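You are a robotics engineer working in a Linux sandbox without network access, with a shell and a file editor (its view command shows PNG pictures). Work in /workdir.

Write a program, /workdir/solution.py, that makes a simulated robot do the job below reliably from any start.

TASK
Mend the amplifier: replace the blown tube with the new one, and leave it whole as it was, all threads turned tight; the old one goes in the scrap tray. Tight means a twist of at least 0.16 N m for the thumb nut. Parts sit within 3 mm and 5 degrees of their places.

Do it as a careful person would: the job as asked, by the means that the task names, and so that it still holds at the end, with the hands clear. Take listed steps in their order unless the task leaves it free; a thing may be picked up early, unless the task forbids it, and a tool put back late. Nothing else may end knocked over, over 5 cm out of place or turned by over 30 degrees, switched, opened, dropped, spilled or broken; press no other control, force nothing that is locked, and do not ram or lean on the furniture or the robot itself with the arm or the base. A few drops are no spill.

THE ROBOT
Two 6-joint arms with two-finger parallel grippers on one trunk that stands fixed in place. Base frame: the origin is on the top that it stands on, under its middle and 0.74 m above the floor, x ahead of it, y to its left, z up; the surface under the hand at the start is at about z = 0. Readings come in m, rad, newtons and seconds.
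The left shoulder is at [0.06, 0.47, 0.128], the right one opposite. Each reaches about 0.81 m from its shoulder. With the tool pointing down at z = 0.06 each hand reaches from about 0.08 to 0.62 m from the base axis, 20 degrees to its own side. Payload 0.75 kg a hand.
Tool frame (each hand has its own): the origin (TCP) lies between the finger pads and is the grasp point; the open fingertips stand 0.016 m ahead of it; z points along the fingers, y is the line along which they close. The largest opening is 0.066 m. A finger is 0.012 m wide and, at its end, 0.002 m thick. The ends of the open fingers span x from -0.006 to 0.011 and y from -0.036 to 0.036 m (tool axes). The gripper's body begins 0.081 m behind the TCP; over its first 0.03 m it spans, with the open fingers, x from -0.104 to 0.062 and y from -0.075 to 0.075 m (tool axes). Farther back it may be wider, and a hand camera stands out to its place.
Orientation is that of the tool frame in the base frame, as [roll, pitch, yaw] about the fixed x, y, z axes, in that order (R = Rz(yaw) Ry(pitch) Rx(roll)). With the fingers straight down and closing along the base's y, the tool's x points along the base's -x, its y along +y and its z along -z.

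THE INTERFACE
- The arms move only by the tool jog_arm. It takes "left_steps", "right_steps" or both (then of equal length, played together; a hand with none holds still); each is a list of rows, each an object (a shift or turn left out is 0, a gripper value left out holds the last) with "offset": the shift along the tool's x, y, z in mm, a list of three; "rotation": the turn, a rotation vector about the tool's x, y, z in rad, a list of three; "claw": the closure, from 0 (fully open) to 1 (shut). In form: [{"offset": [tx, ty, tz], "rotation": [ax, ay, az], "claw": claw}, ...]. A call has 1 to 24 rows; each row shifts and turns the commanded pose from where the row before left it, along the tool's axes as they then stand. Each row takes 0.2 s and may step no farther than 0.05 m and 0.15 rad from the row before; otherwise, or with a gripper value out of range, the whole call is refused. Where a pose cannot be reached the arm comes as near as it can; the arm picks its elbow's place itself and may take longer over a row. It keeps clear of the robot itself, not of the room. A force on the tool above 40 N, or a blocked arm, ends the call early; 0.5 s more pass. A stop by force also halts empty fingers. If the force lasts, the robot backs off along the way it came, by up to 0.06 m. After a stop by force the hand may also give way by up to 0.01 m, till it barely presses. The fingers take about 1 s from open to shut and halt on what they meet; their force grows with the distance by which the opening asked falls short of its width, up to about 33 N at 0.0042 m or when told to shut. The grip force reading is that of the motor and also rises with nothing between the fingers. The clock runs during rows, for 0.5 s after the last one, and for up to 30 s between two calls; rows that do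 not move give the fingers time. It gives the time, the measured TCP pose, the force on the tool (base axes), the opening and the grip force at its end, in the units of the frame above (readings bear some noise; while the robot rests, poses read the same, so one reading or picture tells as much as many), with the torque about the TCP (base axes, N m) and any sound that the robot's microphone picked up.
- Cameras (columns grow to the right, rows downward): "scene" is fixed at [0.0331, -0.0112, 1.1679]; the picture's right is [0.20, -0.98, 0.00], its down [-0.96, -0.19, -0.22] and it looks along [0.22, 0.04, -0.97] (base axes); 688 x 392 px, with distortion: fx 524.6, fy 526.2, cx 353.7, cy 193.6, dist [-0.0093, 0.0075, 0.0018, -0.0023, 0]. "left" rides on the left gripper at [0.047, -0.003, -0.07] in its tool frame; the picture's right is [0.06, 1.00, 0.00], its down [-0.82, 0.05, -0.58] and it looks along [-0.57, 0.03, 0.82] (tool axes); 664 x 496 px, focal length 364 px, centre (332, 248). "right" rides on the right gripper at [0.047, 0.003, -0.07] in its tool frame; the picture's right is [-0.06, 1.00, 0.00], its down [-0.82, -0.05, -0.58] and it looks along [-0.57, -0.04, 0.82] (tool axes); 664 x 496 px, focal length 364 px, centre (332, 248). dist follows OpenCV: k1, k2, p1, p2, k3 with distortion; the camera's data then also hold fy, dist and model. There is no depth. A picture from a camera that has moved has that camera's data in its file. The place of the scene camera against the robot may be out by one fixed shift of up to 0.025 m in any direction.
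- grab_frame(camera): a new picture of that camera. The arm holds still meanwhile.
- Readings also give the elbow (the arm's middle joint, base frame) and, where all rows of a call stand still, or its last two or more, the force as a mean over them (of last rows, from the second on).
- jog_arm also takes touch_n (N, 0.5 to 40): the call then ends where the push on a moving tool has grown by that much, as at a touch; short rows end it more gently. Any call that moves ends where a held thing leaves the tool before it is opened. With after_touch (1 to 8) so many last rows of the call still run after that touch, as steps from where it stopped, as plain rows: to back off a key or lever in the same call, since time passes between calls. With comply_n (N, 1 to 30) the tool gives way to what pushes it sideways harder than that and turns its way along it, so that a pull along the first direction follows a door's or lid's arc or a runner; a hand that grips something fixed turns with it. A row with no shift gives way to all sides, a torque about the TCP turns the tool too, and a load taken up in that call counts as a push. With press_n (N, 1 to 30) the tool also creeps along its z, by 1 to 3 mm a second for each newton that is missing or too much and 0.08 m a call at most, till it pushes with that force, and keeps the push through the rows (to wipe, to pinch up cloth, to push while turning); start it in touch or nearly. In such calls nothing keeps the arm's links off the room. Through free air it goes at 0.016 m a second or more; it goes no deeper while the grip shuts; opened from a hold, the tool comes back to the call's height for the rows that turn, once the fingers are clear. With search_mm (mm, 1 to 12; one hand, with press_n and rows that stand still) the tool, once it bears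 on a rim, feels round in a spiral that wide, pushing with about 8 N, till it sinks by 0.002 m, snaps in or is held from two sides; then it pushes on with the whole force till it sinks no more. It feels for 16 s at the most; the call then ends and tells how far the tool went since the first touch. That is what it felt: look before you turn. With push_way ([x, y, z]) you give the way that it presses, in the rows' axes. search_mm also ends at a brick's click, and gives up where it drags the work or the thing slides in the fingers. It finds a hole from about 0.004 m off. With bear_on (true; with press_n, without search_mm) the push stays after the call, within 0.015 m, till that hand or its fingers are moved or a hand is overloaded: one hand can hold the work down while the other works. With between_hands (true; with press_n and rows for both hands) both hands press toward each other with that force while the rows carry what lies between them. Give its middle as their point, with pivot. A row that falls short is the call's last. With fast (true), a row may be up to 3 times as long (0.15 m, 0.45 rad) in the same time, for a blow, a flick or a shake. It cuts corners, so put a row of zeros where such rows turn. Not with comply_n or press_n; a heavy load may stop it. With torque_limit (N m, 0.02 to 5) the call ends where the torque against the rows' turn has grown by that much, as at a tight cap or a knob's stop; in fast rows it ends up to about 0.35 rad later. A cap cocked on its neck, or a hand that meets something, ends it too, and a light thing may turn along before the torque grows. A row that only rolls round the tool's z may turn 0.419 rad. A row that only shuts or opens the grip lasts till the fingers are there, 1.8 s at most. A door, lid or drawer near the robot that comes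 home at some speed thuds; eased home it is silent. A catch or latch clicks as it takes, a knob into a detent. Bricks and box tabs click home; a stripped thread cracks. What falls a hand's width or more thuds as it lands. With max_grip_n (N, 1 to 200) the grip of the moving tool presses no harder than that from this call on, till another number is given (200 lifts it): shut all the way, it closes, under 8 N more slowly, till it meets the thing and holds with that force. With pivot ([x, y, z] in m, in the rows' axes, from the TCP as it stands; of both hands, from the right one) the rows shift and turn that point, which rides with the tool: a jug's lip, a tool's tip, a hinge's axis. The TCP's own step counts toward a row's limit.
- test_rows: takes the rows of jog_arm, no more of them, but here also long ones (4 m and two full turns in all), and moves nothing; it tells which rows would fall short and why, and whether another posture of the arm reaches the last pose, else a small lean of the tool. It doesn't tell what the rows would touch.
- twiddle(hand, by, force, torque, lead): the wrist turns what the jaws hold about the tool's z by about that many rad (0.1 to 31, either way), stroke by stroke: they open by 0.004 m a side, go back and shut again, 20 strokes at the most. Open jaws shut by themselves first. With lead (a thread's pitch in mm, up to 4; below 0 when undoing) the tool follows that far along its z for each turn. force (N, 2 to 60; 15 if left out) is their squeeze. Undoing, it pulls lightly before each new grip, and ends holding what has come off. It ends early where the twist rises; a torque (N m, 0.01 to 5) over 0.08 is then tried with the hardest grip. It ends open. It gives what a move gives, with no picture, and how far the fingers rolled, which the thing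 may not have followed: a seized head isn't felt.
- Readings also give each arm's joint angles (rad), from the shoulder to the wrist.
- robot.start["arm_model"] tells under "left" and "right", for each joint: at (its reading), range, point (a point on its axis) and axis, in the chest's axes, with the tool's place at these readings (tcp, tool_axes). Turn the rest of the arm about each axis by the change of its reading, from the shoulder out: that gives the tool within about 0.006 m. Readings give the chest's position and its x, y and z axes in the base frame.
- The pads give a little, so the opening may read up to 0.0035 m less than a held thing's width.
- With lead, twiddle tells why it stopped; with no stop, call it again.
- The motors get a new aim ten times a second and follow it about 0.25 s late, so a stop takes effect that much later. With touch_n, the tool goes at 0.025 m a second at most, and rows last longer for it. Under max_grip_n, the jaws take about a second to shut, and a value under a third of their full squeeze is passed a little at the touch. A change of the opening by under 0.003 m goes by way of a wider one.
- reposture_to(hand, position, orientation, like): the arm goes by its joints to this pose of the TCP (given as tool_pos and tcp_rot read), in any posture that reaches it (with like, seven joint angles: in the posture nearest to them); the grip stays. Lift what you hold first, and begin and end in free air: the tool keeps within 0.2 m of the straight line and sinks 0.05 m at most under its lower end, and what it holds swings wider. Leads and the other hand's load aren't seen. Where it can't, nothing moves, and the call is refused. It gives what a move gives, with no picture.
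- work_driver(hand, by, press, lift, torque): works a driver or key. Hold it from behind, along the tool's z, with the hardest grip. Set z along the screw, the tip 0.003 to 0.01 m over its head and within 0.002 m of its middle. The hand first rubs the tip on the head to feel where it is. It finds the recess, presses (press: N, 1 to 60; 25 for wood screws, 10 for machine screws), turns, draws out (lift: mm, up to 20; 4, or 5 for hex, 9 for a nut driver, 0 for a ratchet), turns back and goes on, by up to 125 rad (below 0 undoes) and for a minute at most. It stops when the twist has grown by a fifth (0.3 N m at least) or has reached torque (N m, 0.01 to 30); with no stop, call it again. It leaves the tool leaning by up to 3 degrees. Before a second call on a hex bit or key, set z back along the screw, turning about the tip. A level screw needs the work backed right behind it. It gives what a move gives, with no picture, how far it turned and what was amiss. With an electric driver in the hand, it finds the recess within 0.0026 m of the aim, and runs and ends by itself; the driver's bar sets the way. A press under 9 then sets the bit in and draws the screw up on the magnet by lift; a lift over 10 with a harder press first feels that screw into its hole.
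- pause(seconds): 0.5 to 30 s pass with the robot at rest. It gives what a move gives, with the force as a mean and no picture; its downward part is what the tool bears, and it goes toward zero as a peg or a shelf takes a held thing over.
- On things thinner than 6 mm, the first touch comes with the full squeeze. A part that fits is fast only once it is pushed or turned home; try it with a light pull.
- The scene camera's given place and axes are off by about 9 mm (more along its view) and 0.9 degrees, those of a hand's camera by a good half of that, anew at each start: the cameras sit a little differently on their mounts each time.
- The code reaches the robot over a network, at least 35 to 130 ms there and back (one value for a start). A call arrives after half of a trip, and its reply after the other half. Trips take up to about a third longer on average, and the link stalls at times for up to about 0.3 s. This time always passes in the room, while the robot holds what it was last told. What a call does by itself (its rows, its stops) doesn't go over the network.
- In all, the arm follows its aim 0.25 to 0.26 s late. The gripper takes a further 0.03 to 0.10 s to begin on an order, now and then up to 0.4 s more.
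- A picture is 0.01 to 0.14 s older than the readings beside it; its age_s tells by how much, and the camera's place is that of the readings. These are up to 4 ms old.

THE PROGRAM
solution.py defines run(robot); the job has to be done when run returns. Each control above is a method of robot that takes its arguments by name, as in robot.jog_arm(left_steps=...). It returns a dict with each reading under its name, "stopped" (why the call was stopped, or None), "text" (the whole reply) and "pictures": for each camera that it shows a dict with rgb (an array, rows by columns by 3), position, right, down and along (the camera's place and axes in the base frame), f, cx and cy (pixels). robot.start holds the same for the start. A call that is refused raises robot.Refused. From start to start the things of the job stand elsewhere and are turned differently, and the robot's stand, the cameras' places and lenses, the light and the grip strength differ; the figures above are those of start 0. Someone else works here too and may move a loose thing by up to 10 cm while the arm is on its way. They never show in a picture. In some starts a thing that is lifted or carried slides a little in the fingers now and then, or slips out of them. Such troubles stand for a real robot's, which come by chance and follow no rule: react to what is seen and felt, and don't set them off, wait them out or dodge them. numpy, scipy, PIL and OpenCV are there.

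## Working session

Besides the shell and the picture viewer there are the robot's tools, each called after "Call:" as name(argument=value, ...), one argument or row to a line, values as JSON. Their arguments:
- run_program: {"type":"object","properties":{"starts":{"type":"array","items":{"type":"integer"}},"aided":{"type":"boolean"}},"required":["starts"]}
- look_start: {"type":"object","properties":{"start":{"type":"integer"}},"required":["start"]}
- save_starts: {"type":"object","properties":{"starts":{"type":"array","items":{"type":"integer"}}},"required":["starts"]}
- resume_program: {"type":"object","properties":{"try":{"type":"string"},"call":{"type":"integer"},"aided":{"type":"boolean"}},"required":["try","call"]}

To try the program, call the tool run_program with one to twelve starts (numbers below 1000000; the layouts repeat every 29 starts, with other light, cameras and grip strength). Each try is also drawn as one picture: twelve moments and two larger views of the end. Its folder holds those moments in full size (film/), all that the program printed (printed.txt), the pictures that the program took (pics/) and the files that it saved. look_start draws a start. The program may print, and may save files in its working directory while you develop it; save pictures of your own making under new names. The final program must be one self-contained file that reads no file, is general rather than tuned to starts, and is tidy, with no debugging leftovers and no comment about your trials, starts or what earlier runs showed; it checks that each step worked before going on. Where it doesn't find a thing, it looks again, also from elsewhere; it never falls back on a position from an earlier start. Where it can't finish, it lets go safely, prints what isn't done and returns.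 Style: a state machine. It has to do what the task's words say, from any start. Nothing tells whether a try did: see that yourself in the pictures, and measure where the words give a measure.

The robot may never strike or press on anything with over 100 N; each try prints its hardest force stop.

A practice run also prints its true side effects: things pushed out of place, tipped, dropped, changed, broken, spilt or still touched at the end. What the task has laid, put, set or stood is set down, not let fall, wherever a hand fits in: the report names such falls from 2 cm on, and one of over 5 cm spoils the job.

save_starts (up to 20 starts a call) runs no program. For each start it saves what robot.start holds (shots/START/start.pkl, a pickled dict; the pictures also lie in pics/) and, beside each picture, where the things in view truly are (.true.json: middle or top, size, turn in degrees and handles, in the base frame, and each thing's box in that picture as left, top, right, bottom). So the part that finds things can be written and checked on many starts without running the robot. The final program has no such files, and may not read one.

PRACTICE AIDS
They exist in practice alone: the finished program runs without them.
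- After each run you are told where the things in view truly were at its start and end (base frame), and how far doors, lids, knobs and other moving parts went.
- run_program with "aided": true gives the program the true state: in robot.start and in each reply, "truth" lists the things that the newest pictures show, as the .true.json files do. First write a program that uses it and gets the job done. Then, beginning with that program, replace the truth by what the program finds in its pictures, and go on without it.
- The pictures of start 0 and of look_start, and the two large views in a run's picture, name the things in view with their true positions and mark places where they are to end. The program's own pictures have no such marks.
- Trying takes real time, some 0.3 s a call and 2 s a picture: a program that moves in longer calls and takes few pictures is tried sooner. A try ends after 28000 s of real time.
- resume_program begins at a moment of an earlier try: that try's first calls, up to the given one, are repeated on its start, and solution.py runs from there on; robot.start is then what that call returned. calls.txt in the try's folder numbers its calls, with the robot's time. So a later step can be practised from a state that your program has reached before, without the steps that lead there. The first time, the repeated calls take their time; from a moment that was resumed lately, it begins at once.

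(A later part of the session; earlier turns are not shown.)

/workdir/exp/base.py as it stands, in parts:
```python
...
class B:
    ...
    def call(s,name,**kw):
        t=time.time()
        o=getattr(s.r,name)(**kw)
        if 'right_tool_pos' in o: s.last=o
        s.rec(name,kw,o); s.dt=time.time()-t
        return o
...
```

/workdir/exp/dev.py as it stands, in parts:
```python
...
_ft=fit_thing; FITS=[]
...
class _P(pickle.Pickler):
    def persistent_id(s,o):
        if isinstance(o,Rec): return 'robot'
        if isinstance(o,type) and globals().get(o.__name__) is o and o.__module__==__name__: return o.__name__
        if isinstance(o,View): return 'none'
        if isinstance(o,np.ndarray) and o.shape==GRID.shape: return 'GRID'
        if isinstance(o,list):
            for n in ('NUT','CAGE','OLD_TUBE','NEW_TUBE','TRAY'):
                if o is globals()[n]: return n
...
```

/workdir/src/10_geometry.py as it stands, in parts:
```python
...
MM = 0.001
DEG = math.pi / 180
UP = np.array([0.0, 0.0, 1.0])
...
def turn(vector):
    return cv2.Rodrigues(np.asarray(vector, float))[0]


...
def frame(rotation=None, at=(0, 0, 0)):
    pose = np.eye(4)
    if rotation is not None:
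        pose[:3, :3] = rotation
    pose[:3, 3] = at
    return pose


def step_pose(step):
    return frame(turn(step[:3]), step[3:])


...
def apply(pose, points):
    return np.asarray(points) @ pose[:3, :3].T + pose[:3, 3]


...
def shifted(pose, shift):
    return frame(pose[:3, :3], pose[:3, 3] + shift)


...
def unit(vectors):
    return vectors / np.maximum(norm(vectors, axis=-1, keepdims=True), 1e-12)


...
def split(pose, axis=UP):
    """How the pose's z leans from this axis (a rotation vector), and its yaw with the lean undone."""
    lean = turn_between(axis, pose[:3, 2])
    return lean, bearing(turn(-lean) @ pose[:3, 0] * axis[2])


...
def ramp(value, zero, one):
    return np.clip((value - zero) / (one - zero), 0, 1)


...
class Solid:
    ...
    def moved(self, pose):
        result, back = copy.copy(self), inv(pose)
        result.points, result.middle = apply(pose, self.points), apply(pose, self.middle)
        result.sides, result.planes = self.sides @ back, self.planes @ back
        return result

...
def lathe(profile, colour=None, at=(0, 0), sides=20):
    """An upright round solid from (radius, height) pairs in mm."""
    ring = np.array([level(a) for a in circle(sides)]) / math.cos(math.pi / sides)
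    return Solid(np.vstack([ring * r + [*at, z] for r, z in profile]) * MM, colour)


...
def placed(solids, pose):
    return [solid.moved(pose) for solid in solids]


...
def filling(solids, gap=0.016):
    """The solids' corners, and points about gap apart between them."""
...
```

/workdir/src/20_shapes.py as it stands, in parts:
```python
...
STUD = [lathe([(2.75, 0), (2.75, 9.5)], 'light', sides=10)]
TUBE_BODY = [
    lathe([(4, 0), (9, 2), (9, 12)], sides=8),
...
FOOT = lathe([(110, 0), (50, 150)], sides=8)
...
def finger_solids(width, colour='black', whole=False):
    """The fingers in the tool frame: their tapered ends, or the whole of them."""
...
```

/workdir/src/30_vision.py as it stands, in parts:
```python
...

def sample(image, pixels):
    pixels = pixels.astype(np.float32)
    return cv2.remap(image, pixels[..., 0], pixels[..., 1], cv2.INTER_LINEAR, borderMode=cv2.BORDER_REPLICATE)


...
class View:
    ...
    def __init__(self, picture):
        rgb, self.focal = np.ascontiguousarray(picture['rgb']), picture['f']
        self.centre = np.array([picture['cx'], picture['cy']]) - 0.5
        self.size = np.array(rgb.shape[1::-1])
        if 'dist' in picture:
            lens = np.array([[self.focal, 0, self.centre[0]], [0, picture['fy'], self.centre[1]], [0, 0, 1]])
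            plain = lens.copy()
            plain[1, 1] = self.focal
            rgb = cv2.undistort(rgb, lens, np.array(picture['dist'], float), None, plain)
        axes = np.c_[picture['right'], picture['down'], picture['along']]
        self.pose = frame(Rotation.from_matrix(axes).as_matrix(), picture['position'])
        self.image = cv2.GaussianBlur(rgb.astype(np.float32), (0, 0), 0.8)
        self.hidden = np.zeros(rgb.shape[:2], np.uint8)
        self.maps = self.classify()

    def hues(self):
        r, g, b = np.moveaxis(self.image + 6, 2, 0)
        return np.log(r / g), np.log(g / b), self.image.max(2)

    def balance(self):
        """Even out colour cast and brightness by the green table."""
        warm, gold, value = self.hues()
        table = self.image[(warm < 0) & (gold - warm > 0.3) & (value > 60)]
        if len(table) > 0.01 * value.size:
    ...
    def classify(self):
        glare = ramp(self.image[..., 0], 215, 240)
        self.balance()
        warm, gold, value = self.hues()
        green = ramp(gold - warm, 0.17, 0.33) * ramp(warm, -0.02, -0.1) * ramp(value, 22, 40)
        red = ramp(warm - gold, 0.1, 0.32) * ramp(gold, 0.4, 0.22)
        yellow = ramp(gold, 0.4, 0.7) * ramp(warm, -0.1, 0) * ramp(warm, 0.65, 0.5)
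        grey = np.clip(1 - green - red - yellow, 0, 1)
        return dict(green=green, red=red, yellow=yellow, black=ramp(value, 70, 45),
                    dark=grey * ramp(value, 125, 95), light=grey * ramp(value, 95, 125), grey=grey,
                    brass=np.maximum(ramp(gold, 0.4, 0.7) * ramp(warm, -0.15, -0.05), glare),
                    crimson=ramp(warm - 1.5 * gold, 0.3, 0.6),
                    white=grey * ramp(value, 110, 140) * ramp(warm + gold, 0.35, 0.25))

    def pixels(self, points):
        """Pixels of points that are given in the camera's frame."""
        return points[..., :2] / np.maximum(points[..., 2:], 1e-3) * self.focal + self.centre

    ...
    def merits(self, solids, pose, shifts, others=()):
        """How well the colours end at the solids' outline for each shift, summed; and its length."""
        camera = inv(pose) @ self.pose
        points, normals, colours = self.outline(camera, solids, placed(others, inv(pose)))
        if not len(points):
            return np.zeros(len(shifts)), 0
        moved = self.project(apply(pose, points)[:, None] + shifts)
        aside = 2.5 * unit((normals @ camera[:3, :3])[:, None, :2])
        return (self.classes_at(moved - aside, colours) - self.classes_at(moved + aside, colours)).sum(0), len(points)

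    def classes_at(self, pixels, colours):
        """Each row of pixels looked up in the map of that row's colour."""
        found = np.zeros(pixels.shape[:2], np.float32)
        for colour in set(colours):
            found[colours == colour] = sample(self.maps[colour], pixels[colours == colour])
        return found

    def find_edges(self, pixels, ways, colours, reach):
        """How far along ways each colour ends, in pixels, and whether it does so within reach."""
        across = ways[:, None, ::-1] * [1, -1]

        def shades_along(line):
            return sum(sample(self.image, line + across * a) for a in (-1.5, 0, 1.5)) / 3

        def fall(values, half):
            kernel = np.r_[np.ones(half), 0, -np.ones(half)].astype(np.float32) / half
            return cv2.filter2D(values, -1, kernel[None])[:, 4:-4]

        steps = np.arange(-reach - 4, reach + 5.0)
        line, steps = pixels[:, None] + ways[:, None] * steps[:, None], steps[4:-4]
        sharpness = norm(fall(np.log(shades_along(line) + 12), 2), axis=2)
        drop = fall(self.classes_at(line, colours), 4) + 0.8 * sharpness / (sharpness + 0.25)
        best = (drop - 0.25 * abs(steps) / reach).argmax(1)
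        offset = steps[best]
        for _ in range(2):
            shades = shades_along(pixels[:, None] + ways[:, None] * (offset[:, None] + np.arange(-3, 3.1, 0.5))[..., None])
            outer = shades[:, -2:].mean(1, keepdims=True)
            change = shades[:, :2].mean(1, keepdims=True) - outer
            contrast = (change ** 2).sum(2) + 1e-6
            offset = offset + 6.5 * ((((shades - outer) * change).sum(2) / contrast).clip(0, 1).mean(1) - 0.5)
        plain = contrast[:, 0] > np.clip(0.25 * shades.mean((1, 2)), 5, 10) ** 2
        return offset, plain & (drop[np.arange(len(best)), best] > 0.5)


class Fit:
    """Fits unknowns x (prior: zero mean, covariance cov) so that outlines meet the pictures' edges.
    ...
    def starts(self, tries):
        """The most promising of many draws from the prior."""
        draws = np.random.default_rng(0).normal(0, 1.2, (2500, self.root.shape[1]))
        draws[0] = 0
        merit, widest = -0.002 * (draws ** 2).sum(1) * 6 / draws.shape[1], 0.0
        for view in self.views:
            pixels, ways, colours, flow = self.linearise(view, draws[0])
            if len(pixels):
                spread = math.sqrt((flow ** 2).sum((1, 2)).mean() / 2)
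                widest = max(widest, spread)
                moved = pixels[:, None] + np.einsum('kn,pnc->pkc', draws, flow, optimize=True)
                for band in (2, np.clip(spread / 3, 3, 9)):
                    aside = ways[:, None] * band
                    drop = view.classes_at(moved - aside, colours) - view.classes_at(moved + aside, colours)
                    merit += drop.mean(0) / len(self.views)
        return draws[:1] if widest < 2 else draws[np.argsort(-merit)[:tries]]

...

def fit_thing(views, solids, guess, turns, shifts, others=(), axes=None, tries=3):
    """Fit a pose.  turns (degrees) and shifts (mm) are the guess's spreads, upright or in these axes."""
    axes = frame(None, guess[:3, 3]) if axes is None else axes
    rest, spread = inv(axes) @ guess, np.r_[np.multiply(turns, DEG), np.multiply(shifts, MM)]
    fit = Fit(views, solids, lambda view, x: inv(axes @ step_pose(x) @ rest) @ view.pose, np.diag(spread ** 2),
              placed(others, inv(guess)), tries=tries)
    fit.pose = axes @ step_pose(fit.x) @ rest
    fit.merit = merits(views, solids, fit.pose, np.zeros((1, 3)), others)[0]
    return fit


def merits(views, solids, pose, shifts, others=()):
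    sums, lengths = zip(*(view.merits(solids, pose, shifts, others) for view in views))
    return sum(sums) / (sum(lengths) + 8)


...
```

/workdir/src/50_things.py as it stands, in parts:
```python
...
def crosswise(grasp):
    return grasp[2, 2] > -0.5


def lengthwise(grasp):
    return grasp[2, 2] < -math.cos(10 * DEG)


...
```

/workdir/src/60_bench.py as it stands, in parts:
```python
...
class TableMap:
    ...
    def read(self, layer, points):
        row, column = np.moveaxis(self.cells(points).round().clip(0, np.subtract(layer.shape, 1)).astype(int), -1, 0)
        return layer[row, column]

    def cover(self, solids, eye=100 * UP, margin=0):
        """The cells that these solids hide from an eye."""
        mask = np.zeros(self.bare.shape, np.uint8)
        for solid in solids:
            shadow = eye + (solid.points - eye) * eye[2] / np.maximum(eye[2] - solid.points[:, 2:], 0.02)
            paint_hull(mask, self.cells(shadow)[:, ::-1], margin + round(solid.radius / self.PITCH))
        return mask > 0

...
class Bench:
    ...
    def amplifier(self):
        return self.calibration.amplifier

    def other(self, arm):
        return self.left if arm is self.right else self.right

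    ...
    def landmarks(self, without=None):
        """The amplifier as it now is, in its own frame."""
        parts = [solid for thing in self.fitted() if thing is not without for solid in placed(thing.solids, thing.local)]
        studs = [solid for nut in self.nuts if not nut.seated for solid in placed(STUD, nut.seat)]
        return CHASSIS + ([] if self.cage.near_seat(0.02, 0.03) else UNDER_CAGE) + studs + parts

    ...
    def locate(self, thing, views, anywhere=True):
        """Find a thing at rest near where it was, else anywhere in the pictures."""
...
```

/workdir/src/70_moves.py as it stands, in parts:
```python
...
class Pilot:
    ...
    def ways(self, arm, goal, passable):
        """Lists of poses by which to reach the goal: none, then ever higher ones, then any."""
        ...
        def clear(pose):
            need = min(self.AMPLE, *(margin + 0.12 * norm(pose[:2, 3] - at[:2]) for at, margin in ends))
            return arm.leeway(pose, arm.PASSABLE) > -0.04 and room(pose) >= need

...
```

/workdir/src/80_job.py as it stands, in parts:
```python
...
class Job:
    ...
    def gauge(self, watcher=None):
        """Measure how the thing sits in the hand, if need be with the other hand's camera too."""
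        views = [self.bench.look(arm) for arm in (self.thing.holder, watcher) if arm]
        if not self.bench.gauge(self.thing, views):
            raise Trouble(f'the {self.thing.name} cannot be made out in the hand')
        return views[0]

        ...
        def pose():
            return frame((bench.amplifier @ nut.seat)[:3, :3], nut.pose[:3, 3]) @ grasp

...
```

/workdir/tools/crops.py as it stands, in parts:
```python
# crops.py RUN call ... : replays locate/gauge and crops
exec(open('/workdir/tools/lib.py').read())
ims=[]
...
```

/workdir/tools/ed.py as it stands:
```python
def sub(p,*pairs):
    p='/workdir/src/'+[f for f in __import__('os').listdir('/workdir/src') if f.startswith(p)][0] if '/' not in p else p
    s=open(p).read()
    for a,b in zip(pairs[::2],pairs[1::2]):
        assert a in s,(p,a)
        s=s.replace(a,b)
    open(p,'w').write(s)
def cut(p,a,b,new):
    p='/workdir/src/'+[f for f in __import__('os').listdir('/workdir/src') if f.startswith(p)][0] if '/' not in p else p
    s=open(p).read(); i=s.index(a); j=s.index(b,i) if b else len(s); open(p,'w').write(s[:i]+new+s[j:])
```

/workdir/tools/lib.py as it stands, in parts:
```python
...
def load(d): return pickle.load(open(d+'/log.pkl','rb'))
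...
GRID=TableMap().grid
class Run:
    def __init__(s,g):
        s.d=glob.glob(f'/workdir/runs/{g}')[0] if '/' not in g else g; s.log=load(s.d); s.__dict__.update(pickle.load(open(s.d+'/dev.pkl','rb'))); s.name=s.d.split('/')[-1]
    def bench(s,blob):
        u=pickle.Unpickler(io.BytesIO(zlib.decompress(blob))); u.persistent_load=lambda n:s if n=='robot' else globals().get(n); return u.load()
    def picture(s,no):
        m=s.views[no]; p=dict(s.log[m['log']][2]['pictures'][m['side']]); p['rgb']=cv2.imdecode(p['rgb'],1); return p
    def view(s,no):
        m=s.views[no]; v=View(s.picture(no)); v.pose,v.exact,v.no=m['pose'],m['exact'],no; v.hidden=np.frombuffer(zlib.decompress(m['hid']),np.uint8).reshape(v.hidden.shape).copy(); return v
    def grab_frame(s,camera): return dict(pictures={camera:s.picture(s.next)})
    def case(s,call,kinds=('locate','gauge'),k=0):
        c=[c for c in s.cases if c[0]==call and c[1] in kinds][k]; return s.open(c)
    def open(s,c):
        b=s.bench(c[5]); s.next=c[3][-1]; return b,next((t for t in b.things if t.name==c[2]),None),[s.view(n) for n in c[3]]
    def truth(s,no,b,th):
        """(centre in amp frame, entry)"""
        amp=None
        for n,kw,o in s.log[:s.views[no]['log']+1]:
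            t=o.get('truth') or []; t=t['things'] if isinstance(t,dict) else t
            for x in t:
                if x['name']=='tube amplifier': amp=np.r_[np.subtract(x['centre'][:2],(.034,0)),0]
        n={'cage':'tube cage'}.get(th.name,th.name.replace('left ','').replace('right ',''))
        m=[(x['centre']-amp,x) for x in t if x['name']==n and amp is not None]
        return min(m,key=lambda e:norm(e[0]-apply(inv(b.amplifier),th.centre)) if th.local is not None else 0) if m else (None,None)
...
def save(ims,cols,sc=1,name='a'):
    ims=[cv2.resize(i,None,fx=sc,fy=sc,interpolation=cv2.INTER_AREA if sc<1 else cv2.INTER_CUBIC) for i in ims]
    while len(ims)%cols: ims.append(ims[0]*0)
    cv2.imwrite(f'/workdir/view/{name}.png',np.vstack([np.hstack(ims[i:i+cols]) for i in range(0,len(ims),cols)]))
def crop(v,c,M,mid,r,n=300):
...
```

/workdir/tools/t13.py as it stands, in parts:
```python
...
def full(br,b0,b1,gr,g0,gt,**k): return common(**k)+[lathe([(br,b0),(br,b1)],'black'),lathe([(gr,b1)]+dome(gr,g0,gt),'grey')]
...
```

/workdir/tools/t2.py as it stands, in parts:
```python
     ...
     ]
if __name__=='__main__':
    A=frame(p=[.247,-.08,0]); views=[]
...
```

```bash
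cd /workdir
echo 134; W=230 tools/seg 023_start134 175 190 | grep -v "look/align"; echo ...; W=200 tools/seg 023_start134 276 348 | grep -E "locate|gauge|g=|press|===|stopped" | cut -c1-190
```

```text
134
#175   f77 overview/align 0.79 n124 chi0.2
#175   locate blown tube: ok f78 0.54/0.51 n34 of1 [128.6 245.9 8.5][11.2 -67.1] yaw 9.4 d3.3mm 12.2deg TRUE-est[5.6 -3.2 -4.9] yaw 14 tilt 92
=== #175 find new tube
#176 t395 l 19 | [123.2 294.9 117.2][-12.4 7.2] hd -120.1 F[0 -1 1] Tz-0.02 w65.9
#177   locate new tube: FAIL f86 0.53/0.27 n8 of7 
#178 t400 l 19 | [216.2 468.5 282.1][-0.7 -0.4] hd -0.2 F[-3 -2 -1] Tz0.01 w65.9
#179   f87 overview/align 0.80 n125 chi0.2
#179   locate new tube: ok f90 0.78/0.50 n28 of7 [80.2 132.7 3.0][-30.7 -4.6] yaw 2.4 d278.9mm 121.4deg unmarked TRUE-est[-127.8 181.9 -25.7] yaw 266 tilt 92
#180 t405 l 15 | [218.6 113.0 141.1][-13.8 -2.6] hd -80.2 F[-0 1 0] Tz0.00 w65.9
#181   locate new tube: ok f100 0.77/0.29 n20 of7 [359.2 -559.3 17.0][78.5 47.9] yaw 1.4 d746.3mm 121.0deg unmarked TRUE-est[-433.1 933.9 -0.5] yaw 266 tilt 92
#182 t410 l 14 | [216.6 467.8 277.9][-0.3 -0.1] hd 0.2 F[-1 1 -3] Tz0.00 w65.9
#183 t413 r 13 | [470.4 -667.9 131.5][10.6 -8.0] hd 35.3 F[-2 1 5] Tz-0.24 w35.6 stopped in row 12 (right hand): the force on the tool passed its limit at 75 N (the readings are from after the stop)
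!!! TROUBLE the right hand was stopped: stopped in row 12 (right hand): the force on the tool passed its limit at 75 N (the readings are from after the stop)
=== #183 recover new tube
#184 t414 l 1 | [217.2 467.5 278.5][-0.3 -0.3] hd 0.1 F[1 1 0] Tz-0.01 w65.9
#185 t415 r 1 | [470.4 -667.5 131.0][10.7 -8.0] hd 35.5 F[-2 0 2] Tz-0.14 w39.5
#186 t417 r 8 | [470.7 -667.6 165.5][11.0 -7.8] hd 35.7 F[2 -0 -0] Tz-0.02 w39.5
#187   f103 overview/align 0.80 n125 chi0.2
=== #187 find new tube
#188 t419 r 6 | [489.9 -690.8 127.8][5.5 -14.6] hd 19.6 F[-7 4 7] Tz-0.24 w38.6
#189 t420 r 1 | [490.0 -678.8 129.3][6.2 -14.0] hd 18.7 F[1 0 1] Tz-0.05 w58.7 stopped in row 1 (right hand): the force on the tool passed its limit at 40 N (the readings are from after the stop)
!!! TROUBLE the right hand was stopped: stopped in row 1 (right hand): the force on the tool passed its limit at 40 N (the readings are from after the stop)
=== #189 recover new tube
#190 t421 l 1 | [217.4 467.5 278.5][-0.3 -0.4] hd 0.1 F[1 1 1] Tz-0.01 w65.9
...
#276   locate new tube: ok f277 0.67/0.41 n93 of1 [-56.2 294.7 16.3][-92.2 9.3] yaw 9.2 d0.7mm 0.8deg unmarked TRUE-est[0.8 -1.4 0.8] yaw 266 tilt 92
=== #276 pick new tube
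#279   locate new tube: ok f279 0.61/0.29 n40 of1 [-56.0 295.1 14.6][-91.6 7.2] yaw 10.5 d1.7mm 1.5deg unmarked TRUE-est[1.6 -2.0 1.8] yaw 266 tilt 92
#283 t632 l 2 g=200 | [92.9 239.3 18.1][-1.8 0.4] hd 85.2 F[-1 -2 3] Tz0.00 w29.3
#286   gauge new tube: ok f281 0.68/0.18 n40 of1 [-55.6 295.0 43.9][-90.1 8.5] yaw 9.5 d1.4mm 1.6deg unmarked TRUE-est[0.5 -1.8 -0.5] yaw 266 tilt 92
=== #286 hand_over new tube
#289   gauge new tube: ok f283 0.73/0.18 n30 of1 [73.1 86.4 202.8][48.1 -0.7] yaw 90.2 d2.2mm 2.5deg unmarked TRUE-est[-0.6 -0.7 -1.2] yaw 59 tilt 49
#292   gauge new tube: ok f285 0.81/0.43 n21 of1 [74.6 90.6 203.3][57.6 -1.5] yaw 89.7 d4.5mm 9.5deg unmarked TRUE-est[-0.7 -0.4 5.2] yaw 59 tilt 49
#295   gauge new tube: ok f287 0.75/0.29 n15 of1 [75.0 91.9 205.4][62.3 -2.5] yaw 49.3 d2.5mm 40.3deg TRUE-est[-0.5 0.1 6.1] yaw 59 tilt 49
#298 t658 r 2 g=200 | [219.5 -46.2 237.9][62.4 -2.4] hd 49.5 F[1 2 1] Tz-0.08 w27.9
#301   gauge new tube: ok f289 0.51/0.15 n35 of1 [77.1 93.9 206.4][64.8 -6.2] yaw 48.3 d3.1mm 4.1deg TRUE-est[3.7 -1.2 6.1] yaw 63 tilt 52
=== #301 plug_in new tube
#304   gauge new tube: ok f291 0.56/0.26 n30 of1 [-1.1 -3.9 103.4][-1.0 -0.1] yaw -1.5 d0.3mm 1.2deg TRUE-est[6.2 1.1 3.6] yaw -2 tilt 16
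#309   gauge new tube: ok f293 0.51/0.28 n32 of1 [-0.6 -0.5 74.2][-0.1 0.2] yaw 0.0 d0.3mm 0.1deg TRUE-est[6.5 1.4 2.8] yaw 0 tilt 16
#317 t688 r 8 press_n=12  | [154.3 -74.7 130.7][2.7 3.5] hd 0.4 F[1 2 13] Tz0.04 w26.7
#318   gauge new tube: ok f295 0.46/0.23 n29 of1 [3.5 8.6 64.0][2.4 -0.5] yaw 0.0 d0.9mm 0.3deg TRUE-est[6.9 1.2 4.0] yaw 0 tilt 16
=== #319 plug_in new tube
#322   gauge new tube: ok f297 0.56/0.31 n35 of1 [-0.0 -0.6 74.7][-0.4 1.1] yaw -0.3 d0.5mm 1.0deg TRUE-est[6.2 1.3 3.3] yaw 0 tilt 17
#330 t705 r 8 press_n=12  | [158.3 -78.7 129.5][1.5 2.2] hd 0.0 F[1 -4 12] Tz0.06 w26.5
#331   gauge new tube: ok f299 0.48/0.28 n32 of1 [3.3 2.8 64.1][1.4 2.7] yaw 1.7 d5.4mm 4.2deg TRUE-est[7.6 1.3 2.0] yaw 1 tilt 23
=== #332 plug_in new tube
#337   gauge new tube: ok f301 0.53/0.30 n31 of1 [-0.9 -0.7 76.1][-0.0 1.6] yaw -0.7 d1.7mm 1.4deg TRUE-est[7.7 1.7 0.9] yaw -1 tilt 21
#340   gauge new tube: ok f303 0.53/0.31 n31 of1 [0.0 0.0 76.9][0.4 -0.3] yaw 0.2 d0.5mm 0.1deg TRUE-est[8.2 1.3 0.1] yaw 0 tilt 20
#347 t728 r 8 press_n=12  | [162.9 -80.6 125.5][1.6 -2.9] hd -2.1 F[4 -2 11] Tz0.03 w26.5
#348   gauge new tube: FAIL f305 0.35/0.25 n23 of2 
=== #348 recover new tube
```

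```bash
cd /workdir && echo 126; W=200 tools/seg 023_start126 137 172 | grep -E "locate|gauge|g=|press|===|stopped" | cut -c1-170; grep -E "locate new" runs/023_start126/dev.txt | head -3 | cut -c1-170; echo 54321; grep -E "(locate) (new|blown)" runs/023_start54321/dev.txt | head -22 | cut -c1-150; echo 120;  grep -E "(locate) (new|scrap)" runs/023_start120/dev.txt | head -8 | cut -c1-150
```

```text
126
#137   locate cage: ok f68 1.00/0.91 n87 of1 [-168.4 -156.2 -2.6][-0.3 -0.3] yaw 60.1 d3.3mm 1.0deg TRUE-est[-3.3 2.9 2.1] yaw 60 tilt 0
=== #137 pick blown tube
#140   locate blown tube: ok f70 0.82/0.71 n63 of1 [0.5 -0.3 59.2][-0.2 -0.4] yaw -0.3 d0.6mm 0.5deg TRUE-est[-0.3 0.1 -1.2] yaw 0 tilt 0
#143 t327 r 2 g=200 | [140.4 -79.3 124.8][-0.3 -0.1] hd -0.4 F[-1 -4 -1] Tz0.02 w27.5
#146   gauge blown tube: ok f72 0.61/0.47 n38 of1 [1.6 0.1 84.0][-0.4 -0.6] yaw 0.4 d0.4mm 0.4deg TRUE-est[-0.1 -0.4 -1.0] yaw 0 tilt 0
=== #146 scrap blown tube
#147   locate scrap tray: ok f74 0.97/0.81 n33 of1 [94.0 235.0 -0.9][0.0 -0.0] yaw -0.6 d1.3mm 0.6deg TRUE-est[1.0 0.0 1.1] yaw 0 tilt 0
#147   locate new tube: ok f75 0.91/0.76 n29 of1 [-125.8 268.8 -1.4][0.2 -0.1] yaw 0.6 d2.2mm 0.4deg unmarked TRUE-est[-0.1 -0.6 0.4] yaw 227 tilt 0
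#153   locate scrap tray: ok f77 0.77/0.72 n58 of1 [94.7 234.5 -2.4][-0.3 0.3] yaw -0.1 d1.7mm 0.7deg TRUE-est[0.2 0.5 2.6] yaw 0 tilt 0
#154   gauge blown tube: ok f79 0.76/0.23 n53 of1 [127.2 243.5 70.3][13.6 -52.4] yaw 15.1 d0.6mm 0.4deg TRUE-est[0.3 -0.6 -1.1] yaw 15 tilt 53
=== #154 recover blown tube
=== #158 hand_over blown tube
#161   gauge blown tube: ok f82 0.61/0.32 n37 of1 [79.2 74.7 198.6][46.3 -0.5] yaw 89.1 d0.4mm 0.5deg TRUE-est[0.1 0.1 -2.0] yaw 89 tilt 45
#164   gauge blown tube: ok f84 0.59/0.30 n16 of1 [79.7 74.7 199.1][46.5 -0.5] yaw 89.1 d0.8mm 0.3deg TRUE-est[-0.4 0.2 -1.4] yaw 89 tilt 45
#167   gauge blown tube: ok f86 0.69/0.33 n29 of1 [79.8 74.8 200.2][47.2 -1.1] yaw 88.8 d1.0mm 0.8deg TRUE-est[-0.0 0.5 -2.1] yaw 89 tilt 45
#170 t381 l 2 g=200 | [219.5 -14.1 216.9][-42.9 1.0] hd 88.4 F[-1 2 -1] Tz0.05 w30.5
#21   locate new tube: ok f23 0.88/0.76 n73 of6 [-123.7 269.4 -1.3][0.3 0.2] yaw 0.6 d0.0mm 0.0deg unmarked TRUE-est[144.6 -81.2 0.3] yaw 227 tilt 0 (38.8s)
#147   locate new tube: ok f75 0.91/0.76 n29 of1 [-125.8 268.8 -1.4][0.2 -0.1] yaw 0.6 d2.2mm 0.4deg unmarked TRUE-est[-0.1 -0.6 0.4] yaw 227 tilt 0 (0.1s)
54321
#21   locate new tube: FAIL f23 0.40/0.46 n86 of6  (51.6s)
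#22   locate new tube: ok f32 0.77/0.64 n49 of6 [-154.0 77.7 2.6][-22.2 -14.7] yaw 1.1 d0.0mm 0.0deg unmarked TRUE-est[255.9 -61.2 -26.0] yaw 84 tilt 
#24   locate new tube: ok f39 0.61/0.48 n31 of7 [-154.8 152.7 16.5][91.9 -3.2] yaw -2.0 d76.2mm 114.9deg unmarked TRUE-est[0.3 4.3 1.0] yaw 84 tilt 92
#26   locate new tube: ok f45 0.43/0.34 n52 of1 [-155.4 152.1 15.6][91.8 -2.5] yaw -1.5 d1.3mm 0.4deg unmarked TRUE-est[0.7 4.8 1.8] yaw 84 tilt 92 (0
#29   locate new tube: ok f53 0.48/0.30 n15 of7 [57.3 208.0 3.1][0.2 27.6] yaw -0.4 d220.3mm 95.3deg unmarked TRUE-est[-233.7 -94.8 -26.1] yaw 84 tilt
#33   locate new tube: ok f56 0.66/0.36 n19 of7 [-137.5 257.1 17.0][89.7 20.8] yaw -1.9 d201.3mm 88.5deg unmarked TRUE-est[-28.5 -101.3 0.5] yaw 84 ti
#153   locate blown tube: ok f98 0.81/0.71 n57 of1 [0.4 0.3 59.6][0.2 -0.3] yaw 0.9 d0.8mm 1.0deg TRUE-est[-0.2 -0.1 -1.6] yaw 0 tilt 0 (0.1s)
#160   locate new tube: FAIL f103 0.45/0.12 n29 of1  (0.1s)
#181   locate blown tube: ok f109 0.85/0.63 n45 of1 [126.8 248.3 13.3][33.1 -53.5] yaw 25.4 d3.8mm 15.6deg TRUE-est[-5.5 9.3 -13.4] yaw 16 tilt 92 (0.
#184   locate new tube: ok f112 0.79/0.40 n19 of7 [-156.8 155.1 17.6][91.8 -1.4] yaw -0.9 d103.8mm 20.8deg unmarked TRUE-est[1.5 1.8 -0.2] yaw 84 tilt
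#187   locate new tube: ok f119 0.78/0.47 n38 of1 [-153.6 154.8 16.8][91.9 -3.3] yaw -2.1 d3.3mm 1.1deg unmarked TRUE-est[-0.8 2.2 0.7] yaw 84 tilt 92
#189   locate new tube: ok f121 0.53/0.25 n64 of1 [-153.7 155.4 17.8][92.1 -3.3] yaw -2.1 d1.2mm 0.2deg unmarked TRUE-est[-0.7 1.5 -0.2] yaw 84 tilt 9
#192   locate new tube: ok f127 0.61/0.32 n17 of7 [108.8 237.0 18.9][6.1 -91.4] yaw 3.8 d274.9mm 118.8deg unmarked TRUE-est[-220.9 -121.0 -1.6] yaw 84
#194   locate new tube: ok f132 0.66/0.56 n44 of7 [129.2 250.2 17.7][24.3 -88.4] yaw 0.4 d24.4mm 19.1deg unmarked TRUE-est[-242.8 -125.6 -0.4] yaw 84 
#200   locate new tube: ok f140 0.62/0.49 n29 of1 [130.2 249.0 18.6][24.7 -88.5] yaw 0.6 d1.7mm 0.3deg unmarked TRUE-est[-243.8 -124.2 -1.1] yaw 84 ti
#202   locate new tube: ok f142 0.70/0.47 n60 of1 [129.8 248.0 20.8][23.7 -88.0] yaw 0.1 d2.6mm 0.9deg unmarked TRUE-est[-243.3 -123.5 -3.9] yaw 84 ti
#206   locate new tube: ok f144 0.79/0.37 n54 of1 [129.5 246.3 21.6][22.0 -89.4] yaw -1.2 d1.9mm 1.5deg unmarked TRUE-est[-242.8 -122.8 -4.1] yaw 84 t
#208   locate new tube: ok f146 0.59/0.39 n47 of1 [129.9 246.3 21.8][22.0 -89.2] yaw -1.1 d0.4mm 0.2deg unmarked TRUE-est[-243.2 -122.8 -4.4] yaw 84 t
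#213   locate new tube: ok f148 0.70/0.25 n16 of1 [128.9 246.7 22.4][26.5 -88.2] yaw 1.8 d1.2mm 2.9deg unmarked TRUE-est[-242.8 -121.0 -4.7] yaw 84 ti
#268   locate new tube: ok f172 0.76/0.67 n60 of1 [0.2 0.0 62.4][0.2 -1.0] yaw 1.4 d2.1mm 1.4deg TRUE-est[-155.5 113.1 -90.4] yaw 84 tilt 92 (0.1s)
120
#21   locate scrap tray: ok f17 0.58/0.60 n111 of6 [104.0 235.0 -2.2][-0.4 0.6] yaw -2.0 d0.0mm 0.0deg  (6.0s)
#21   locate new tube: ok f28 0.43/0.42 n96 of6 [-155.5 160.0 17.3][91.8 -0.1] yaw -0.1 d0.0mm 0.0deg unmarked TRUE-est[246.5 -83.0 0.1] yaw 84 tilt 9
#154   locate scrap tray: ok f79 0.71/0.31 n20 of7 [-45.6 447.9 -0.1][0.1 -0.0] yaw -90.7 d260.2mm 88.7deg TRUE-est[140.6 -212.8 0.3] yaw 0 tilt 0 (0.
#154   locate new tube: ok f84 0.67/0.52 n43 of1 [-155.1 156.9 17.1][92.1 -0.6] yaw -0.4 d3.1mm 0.5deg unmarked TRUE-est[-0.6 0.1 0.5] yaw 84 tilt 92 
#160   locate scrap tray: FAIL f86 0.46/0.19 n32 of1  (0.1s)
#165   locate scrap tray: ok f90 1.00/0.70 n19 of7 [98.0 235.8 -1.0][-0.1 0.1] yaw -1.0 d256.1mm 89.7deg TRUE-est[-3.0 -0.9 1.2] yaw 0 tilt 0 (0.4s)
#165   locate new tube: ok f96 0.67/0.53 n43 of1 [-155.2 156.2 16.9][92.0 -0.9] yaw -0.5 d0.7mm 0.2deg unmarked TRUE-est[-0.4 0.8 0.7] yaw 84 tilt 92 
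#169   locate scrap tray: ok f98 0.88/0.78 n67 of1 [99.6 234.0 -0.4][-0.4 -0.7] yaw -0.3 d2.5mm 1.1deg TRUE-est[-4.4 0.9 0.6] yaw 0 tilt 0 (0.1s)
```

```bash
cd /workdir && cat tools/crops.py; cat > tools/gal.py <<'E'
# gal.py cols size RUN:call[,call] ...  raw crops around the fitted pose of locate/gauge cases
exec(open('/workdir/tools/lib.py').read())
import re
def fitted(r,call,name):
    l=[l for l in open(r.d+'/dev.txt') if l.startswith(f'#{call} ') and name in l and ': ok' in l][0]
    m=re.search(r'\[(.*?)\]\[(.*?)\] yaw (\S+)',l); p,le=(np.array(m[i].split(),float) for i in (1,2))
    return frame(turn(np.r_[le*DEG,0])@turn(UP*float(m[3])*DEG),p*MM)
if __name__=='__main__':
  ims=[]
  for a in sys.argv[3:]:
    g,cs=a.split(':'); r=Run(g)
    for c in cs.split(','):
        o=c.endswith('o'); c=int(c.rstrip('o')); case=[k for k in r.cases if k[0]==c and k[1] in('locate','gauge')][-1]; b,th,vs=r.open(case); T=b.amplifier@fitted(r,c,th.name)
        ims.append(crop(vs[-1],inv(T)@vs[-1].pose,th.solids if o else [lathe([(.1,500),(.1,501)],'red')],th.middle,1.2*norm(th.points-th.middle,axis=1).max(),int(sys.argv[2])))
        cv2.putText(ims[-1],str(c),(2,14),0,.5,(0,255,255))
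  save(ims,int(sys.argv[1]))
E
python3 tools/gal.py 5 260 023_start134:276,279,286,289,292o,295o,301o,309o 023_start54321:22,26,189,208,29,33 023_start143:170,172,174,177,181,187
```

```text
# crops.py RUN call ... : replays locate/gauge and crops
exec(open('/workdir/tools/lib.py').read())
ims=[]
for a in sys.argv[1:]:
    if 'start' in a: r=Run(a); continue
    b,th,V=r.case(int(a),k=-1); ok=(b.gauge(th,V) if th.holder else b.locate(th,V)); t,e=r.truth(V[-1].no,b,th)
    print(r.name,a,ok,'tilt %.1f'%(norm(split(th.pose)[0])/DEG),e and (e['tilt'],(t-apply(inv(b.amplifier),th.centre))/MM))
    for v in V[-2:]: ims.append(crop(v,inv(th.pose)@v.pose,th.solids,th.middle,1.25*norm(th.points-th.middle,axis=1).max(),300))
save(ims,4)
```

View /workdir/view/a.png

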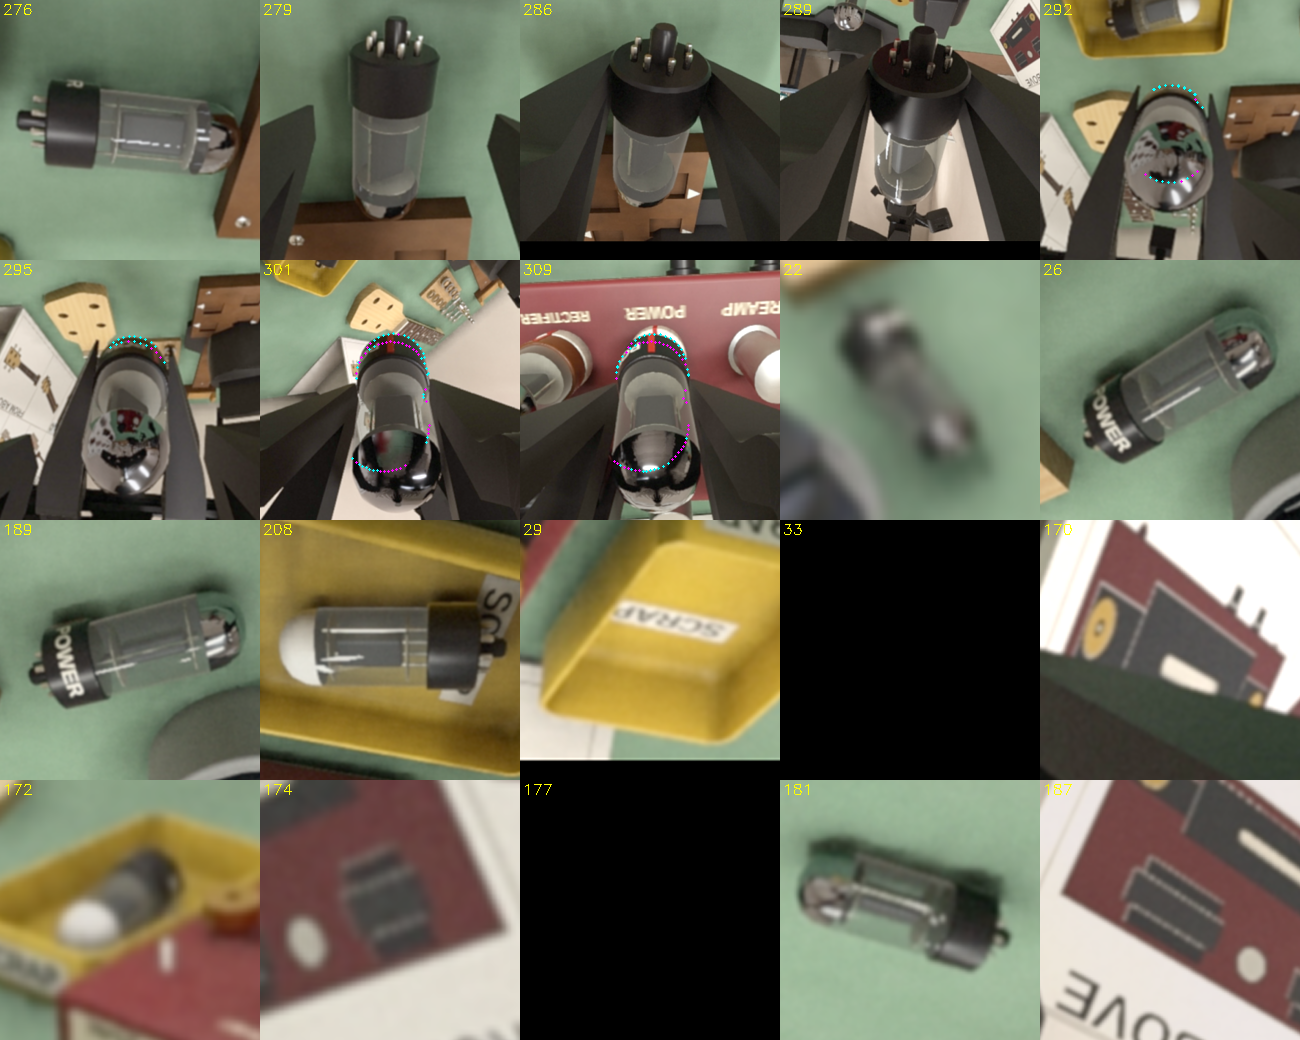

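```bash
cd /workdir && cp -r src old/src_v4 && python3 - <<'E'
exec(open('tools/ed.py').read())
sub('/workdir/tools/lib.py',"else globals().get(n); return u.load()","""else globals().get(n); o=u.load()
        b=o[3].bench if isinstance(o,tuple) else o
        for a in b.arms: a.foot=FOOT.moved(frame(None,a.shoulder*[1,1,0]))
        for t in b.things: t.points=PTS(t.name,t)
        return o""","class Run:","""_P={}
def PTS(n,t):
    if n not in _P: _P[n]=filling(t.solids)
    return _P[n]
class Run:""")
E
cat > tools/t30.py <<'E'
# tube fits vs truth. chain=1: held priors are chained through our own results
exec(open('/workdir/tools/lib.py').read())
import multiprocessing as mp
cv2.setNumThreads(1)
RUNS=sorted(d for d in glob.glob('/workdir/runs/'+os.environ.get('R','02[013]*')))
def work(d):
    r=Run(d); out=[]
    for c in r.cases:
        if c[1] not in('gauge','locate') or 'tube' not in c[2] or c[0]<23: continue
        b=r.bench(c[5]); th=next(t for t in b.things if t.name==c[2])
        if th.local is None: continue
        t,e=r.truth(c[3][-1],b,th)
        if e is None: continue
        tilt=lambda:math.degrees(math.acos(np.clip(th.pose[2,2],-1,1)))
        err=lambda:(t-apply(inv(b.amplifier),th.centre-th.pose[:3,2]*MM))/MM
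        if norm(err())>12 or abs(tilt()-e['tilt'])>20: continue
        V=[r.view(n) for n in c[3]]; side=r.views[c[3][-1]]['side']
        kind=th.name[0]+(('.take' if side!=th.holder.side else '.base' if crosswise(th.local) else '.axial' if lengthwise(th.local) else '.slant') if c[1]=='gauge' else ('.stand' if e['tilt']<10 else '.lie' if e['tilt']>80 else '.lean')+('S' if side=='scene' else str(len(V))))
        if os.environ.get('K') and not re.search(os.environ['K'],kind): continue
        FITS.clear()
        ok=TAKE(b,th,V) if 'take' in kind else b.gauge(th,V) if c[1]=='gauge' else b.locate(th,V,0)
        f=FITS[-1]
        out.append((kind,r.name,c[0],ok,f.score,f.merit,f.count,tilt()-e['tilt'],norm(err()),crop(V[-1],inv(f.pose)@V[-1].pose,th.solids,th.middle,.06,260)))
    return out
FITS=[]; _ft=fit_thing
def fit_thing(*a,**k): FITS.append(_ft(*a,**k)); return FITS[-1]
def TAKE(b,th,V):
    if not hasattr(b,'sight'): return b.gauge(th,V,(4,4,4))
    a=b.other(th.holder); V[0].hidden=V[0].cover(placed(finger_solids(a.width,whole=True),a.pose),4); return b.sight(th,V[0])
if 'X' in os.environ: exec(os.environ['X'])
with mp.Pool(2) as p: O=[x for o in p.map(work,RUNS,1) for x in o]
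for k in sorted({o[0] for o in O}):
    A=np.array([o[3:9] for o in O if o[0]==k],float)
    print('%-9s n%3d fail%2d score %.2f/%.2f merit %.2f/%.2f cnt%3.0f tilt %.1f/%.1f pos %.1f/%.1f'%(k,len(A),(1-A[:,0]).sum(),np.median(A[:,1]),A[:,1].min(),np.median(A[:,2]),A[:,2].min(),np.median(A[:,3]),np.sqrt((A[:,4]**2).mean()),abs(A[:,4]).max(),np.median(A[:,5]),A[:,5].max()))
W=sorted([o for o in O if 'S' not in o[0]],key=lambda o:-abs(o[7])-10*(not o[3]))[:10]
for o in W: cv2.putText(o[9],'%s %s#%d %.0f %.2f'%(o[0],o[1][9:],o[2],o[7],o[4]),(2,14),0,.45,(0,255,255))
save([o[9] for o in W],5)
E
time OMP_NUM_THREADS=1 python3 tools/t30.py
```

```text
b.axial   n 50 fail 0 score 0.74/0.54 merit 0.39/0.14 cnt 50 tilt 1.1/3.1 pos 1.4/4.0
b.base    n 16 fail 0 score 0.67/0.44 merit 0.16/0.07 cnt 24 tilt 3.1/6.7 pos 2.5/7.2
b.lieS    n  1 fail 0 score 0.90/0.90 merit 0.66/0.66 cnt 44 tilt 0.4/0.4 pos 1.1/1.1
b.stand1  n 19 fail 0 score 0.82/0.77 merit 0.71/0.69 cnt 62 tilt 0.3/0.5 pos 0.4/1.0
b.take    n 29 fail 2 score 0.73/0.46 merit 0.35/0.14 cnt 25 tilt 2.1/4.7 pos 1.8/7.1
n.axial   n 89 fail 0 score 0.68/0.44 merit 0.47/0.14 cnt 45 tilt 4.1/19.5 pos 1.1/8.4
n.base    n  5 fail 0 score 0.72/0.45 merit 0.21/0.17 cnt 31 tilt 2.4/3.5 pos 1.6/5.7
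n.lean1   n  4 fail 0 score 0.54/0.49 merit 0.38/0.32 cnt 29 tilt 6.7/7.1 pos 3.2/5.3
n.lean2   n  2 fail 0 score 0.52/0.46 merit 0.41/0.35 cnt 48 tilt 5.6/5.8 pos 2.4/2.6
n.leanS   n  2 fail 0 score 0.71/0.69 merit 0.66/0.61 cnt 38 tilt 8.1/8.4 pos 5.9/7.0
n.lie1    n 39 fail 2 score 0.58/0.00 merit 0.30/0.00 cnt 30 tilt 0.2/0.4 pos 3.4/8.0
n.lie2    n 32 fail 7 score 0.47/0.30 merit 0.36/0.21 cnt 49 tilt 1.1/4.5 pos 3.4/6.2
n.lieS    n  7 fail 1 score 0.67/0.42 merit 0.53/0.43 cnt 43 tilt 0.1/0.1 pos 2.6/8.1
n.slant   n  3 fail 0 score 0.59/0.52 merit 0.42/0.37 cnt 48 tilt 5.0/6.9 pos 2.4/2.7
n.stand1  n 53 fail 0 score 0.67/0.45 merit 0.49/0.28 cnt 47 tilt 0.5/1.1 pos 1.9/3.7
n.stand2  n 13 fail 0 score 0.75/0.57 merit 0.53/0.32 cnt 75 tilt 0.3/0.6 pos 1.3/3.7
n.standS  n 10 fail 0 score 0.84/0.59 merit 0.69/0.45 cnt 30 tilt 0.2/0.4 pos 2.0/3.4
n.take    n  4 fail 0 score 0.77/0.60 merit 0.32/0.26 cnt 20 tilt 7.8/12.9 pos 4.0/6.5
real	0m30.592s
user	0m55.288s
sys	0m1.153s
```

```bash
cd /workdir && python3 - <<'E'
exec(open('tools/ed.py').read())
cut('20','TUBE_BODY = [','UNDER_CAGE','''TUBE = [
    lathe([(4, 0), (4, 12)], 'dark', sides=8),
    lathe([(9, 4), (9, 12)], sides=8),
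    lathe([(15.95, 12), (15.95, 30)], 'dark'),
    lathe([(14.4, 30), (14.4, 71), (13.5, 77), (11.2, 82), (7.6, 85.5), (3.2, 87.4)], 'glass'),
]
''')
sub('60',"OLD_TUBE","TUBE","NEW_TUBE","TUBE")
sub('30',"""                    crimson=ramp(warm - 1.5 * gold, 0.3, 0.6),
""","""                    crimson=ramp(warm - 1.5 * gold, 0.3, 0.6), glass=GW * ramp(abs(warm) + abs(gold), 0.6, 0.2),
""",
"""        self.maps = self.classify()
""","""        self.maps = self.classify()
        self.grain = self.edge_ways()

    def edge_ways(self):
        \"\"\"For each pixel, the cosine and sine of twice its edge's angle; zeros where there is no edge.\"\"\"
        shade = np.log(self.image + 12)
        gx, gy = (cv2.Sobel(shade, -1, *order, scale=1 / 8) for order in ((1, 0), (0, 1)))
        strength = (gx * gx + gy * gy).sum(2, keepdims=True) + G0 ** 2
        return cv2.GaussianBlur(np.dstack([(gx * gx - gy * gy).sum(2), (2 * gx * gy).sum(2)]) / strength, (0, 0), 1)
""",
"""        aside = 2.5 * unit((normals @ camera[:3, :3])[:, None, :2])
        return (self.classes_at(moved - aside, colours) - self.classes_at(moved + aside, colours)).sum(0), len(points)
""","""        return self.drops(moved, unit((normals @ camera[:3, :3])[:, :2]), colours, 2.5).sum(0), len(points)

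    def drops(self, pixels, ways, colours, band):
        \"\"\"By how much each row's colour falls off across its pixels.\"\"\"
        inner, outer = (self.classes_at(pixels + ways[:, None] * side, colours) for side in (-band, band))
        return inner - outer + self.glints(pixels, ways, colours)

    def glints(self, pixels, ways, colours):
        \"\"\"Glass has no colour of its own: for its rows, any edge that runs the right way counts.\"\"\"
        found, glass = np.zeros(pixels.shape[:2], np.float32), colours == 'glass'
        if glass.any():
            x, y = ways[glass].T
            found[glass] = EW * (sample(self.grain, pixels[glass]) * np.c_[x * x - y * y, 2 * x * y][:, None]).sum(2)
        return found
""",
"""0.8 * sharpness / (sharpness + 0.25)
""","""0.8 * sharpness / (sharpness + 0.25)
        drop += self.glints(line[:, 4:-4], ways, colours) - GT * (colours == 'glass')[:, None]
""",
"""                    aside = ways[:, None] * band
                    drop = view.classes_at(moved - aside, colours) - view.classes_at(moved + aside, colours)
                    merit += drop.mean(0) / len(self.views)
""","""                    merit += view.drops(moved, ways, colours, band).mean(0) / len(self.views)
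""","def sample(","GW, EW, G0, GT = 0.4, 0.7, 0.04, 0.2\n\n\ndef sample(")
cut('30','def fit_thing(','    fit.pose = axes','''def fit_thing(views, solids, guess, turns, shifts, others=(), axes=None, tries=3):
    """Fit a pose.  turns (degrees) and shifts (mm) are the guess's spreads, upright or in these axes.

    The last view's camera is taken as it is; the others may be a little off.
    """
    axes = frame(None, guess[:3, 3]) if axes is None else axes
    rest = inv(axes) @ guess
    spread = np.r_[np.multiply(turns, DEG), np.multiply(shifts, MM), np.full(3 * len(views) - 3, 1.2 * MM)]

    def camera(view, x):
        slips = np.r_[x[6:], 0, 0, 0].reshape(-1, 3)
        return inv(axes @ step_pose(x[:6]) @ rest) @ shifted(view.pose, slips[views.index(view)])

    fit = Fit(views, solids, camera, np.diag(spread ** 2), placed(others, inv(guess)), tries=tries)
''')
sub('30',"axes @ step_pose(fit.x) @ rest","axes @ step_pose(fit.x[:6]) @ rest")
sub('/workdir/tools/lib.py',"else globals().get(n); o=","else globals().get(n.replace('OLD_','').replace('NEW_','')); o=")
sub('/workdir/exp/dev.py',"'OLD_TUBE','NEW_TUBE'","'TUBE'")
sub('/workdir/tools/t30.py',"    if not hasattr(b,'sight'): return b.gauge(th,V,(4,4,4))\n","","return b.sight(th,V[0])","return b.gauge(th,V,(4,4,4))")
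E
time OMP_NUM_THREADS=1 python3 tools/t30.py
```

```text
b.axial   n 50 fail 0 score 0.86/0.67 merit 0.55/0.40 cnt 54 tilt 0.8/2.6 pos 1.1/4.1
b.base    n 16 fail 0 score 0.94/0.72 merit 0.59/0.44 cnt 41 tilt 1.2/3.3 pos 1.3/3.3
b.lieS    n  1 fail 0 score 0.95/0.95 merit 0.56/0.56 cnt 42 tilt 0.4/0.4 pos 1.7/1.7
b.stand1  n 19 fail 0 score 0.85/0.72 merit 0.72/0.69 cnt 61 tilt 0.2/0.4 pos 0.8/1.3
b.take    n 29 fail 0 score 0.84/0.57 merit 0.55/0.40 cnt 48 tilt 1.0/2.0 pos 1.6/4.7
n.axial   n 89 fail 0 score 0.83/0.51 merit 0.57/0.32 cnt 51 tilt 3.9/19.5 pos 1.1/7.9
n.base    n  5 fail 0 score 0.85/0.66 merit 0.54/0.45 cnt 58 tilt 1.2/2.4 pos 1.3/2.4
n.lean1   n  4 fail 0 score 0.71/0.57 merit 0.54/0.41 cnt 36 tilt 4.1/5.4 pos 2.9/4.1
n.lean2   n  2 fail 0 score 0.71/0.68 merit 0.54/0.53 cnt 72 tilt 0.8/1.1 pos 1.7/1.9
n.leanS   n  2 fail 0 score 0.71/0.65 merit 0.44/0.43 cnt 25 tilt 8.8/9.2 pos 6.3/7.4
n.lie1    n 39 fail 2 score 0.76/0.00 merit 0.50/0.00 cnt 50 tilt 0.2/0.5 pos 2.2/8.0
n.lie2    n 32 fail 0 score 0.78/0.74 merit 0.53/0.43 cnt 97 tilt 0.2/0.5 pos 1.7/4.6
n.lieS    n  7 fail 1 score 0.64/0.39 merit 0.49/0.18 cnt 31 tilt 0.1/0.2 pos 2.7/9.8
n.slant   n  3 fail 0 score 0.75/0.73 merit 0.57/0.54 cnt 59 tilt 3.0/4.4 pos 2.3/2.7
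n.stand1  n 53 fail 0 score 0.76/0.58 merit 0.54/0.38 cnt 50 tilt 0.4/0.9 pos 2.3/4.3
n.stand2  n 13 fail 0 score 0.78/0.70 merit 0.53/0.50 cnt 78 tilt 0.3/0.5 pos 1.3/3.7
n.standS  n 10 fail 0 score 0.85/0.66 merit 0.51/0.42 cnt 22 tilt 0.2/0.3 pos 1.9/4.3
n.take    n  4 fail 0 score 0.84/0.81 merit 0.51/0.44 cnt 62 tilt 0.6/0.9 pos 1.2/2.0
real	0m36.259s
user	1m8.753s
sys	0m1.201s
```

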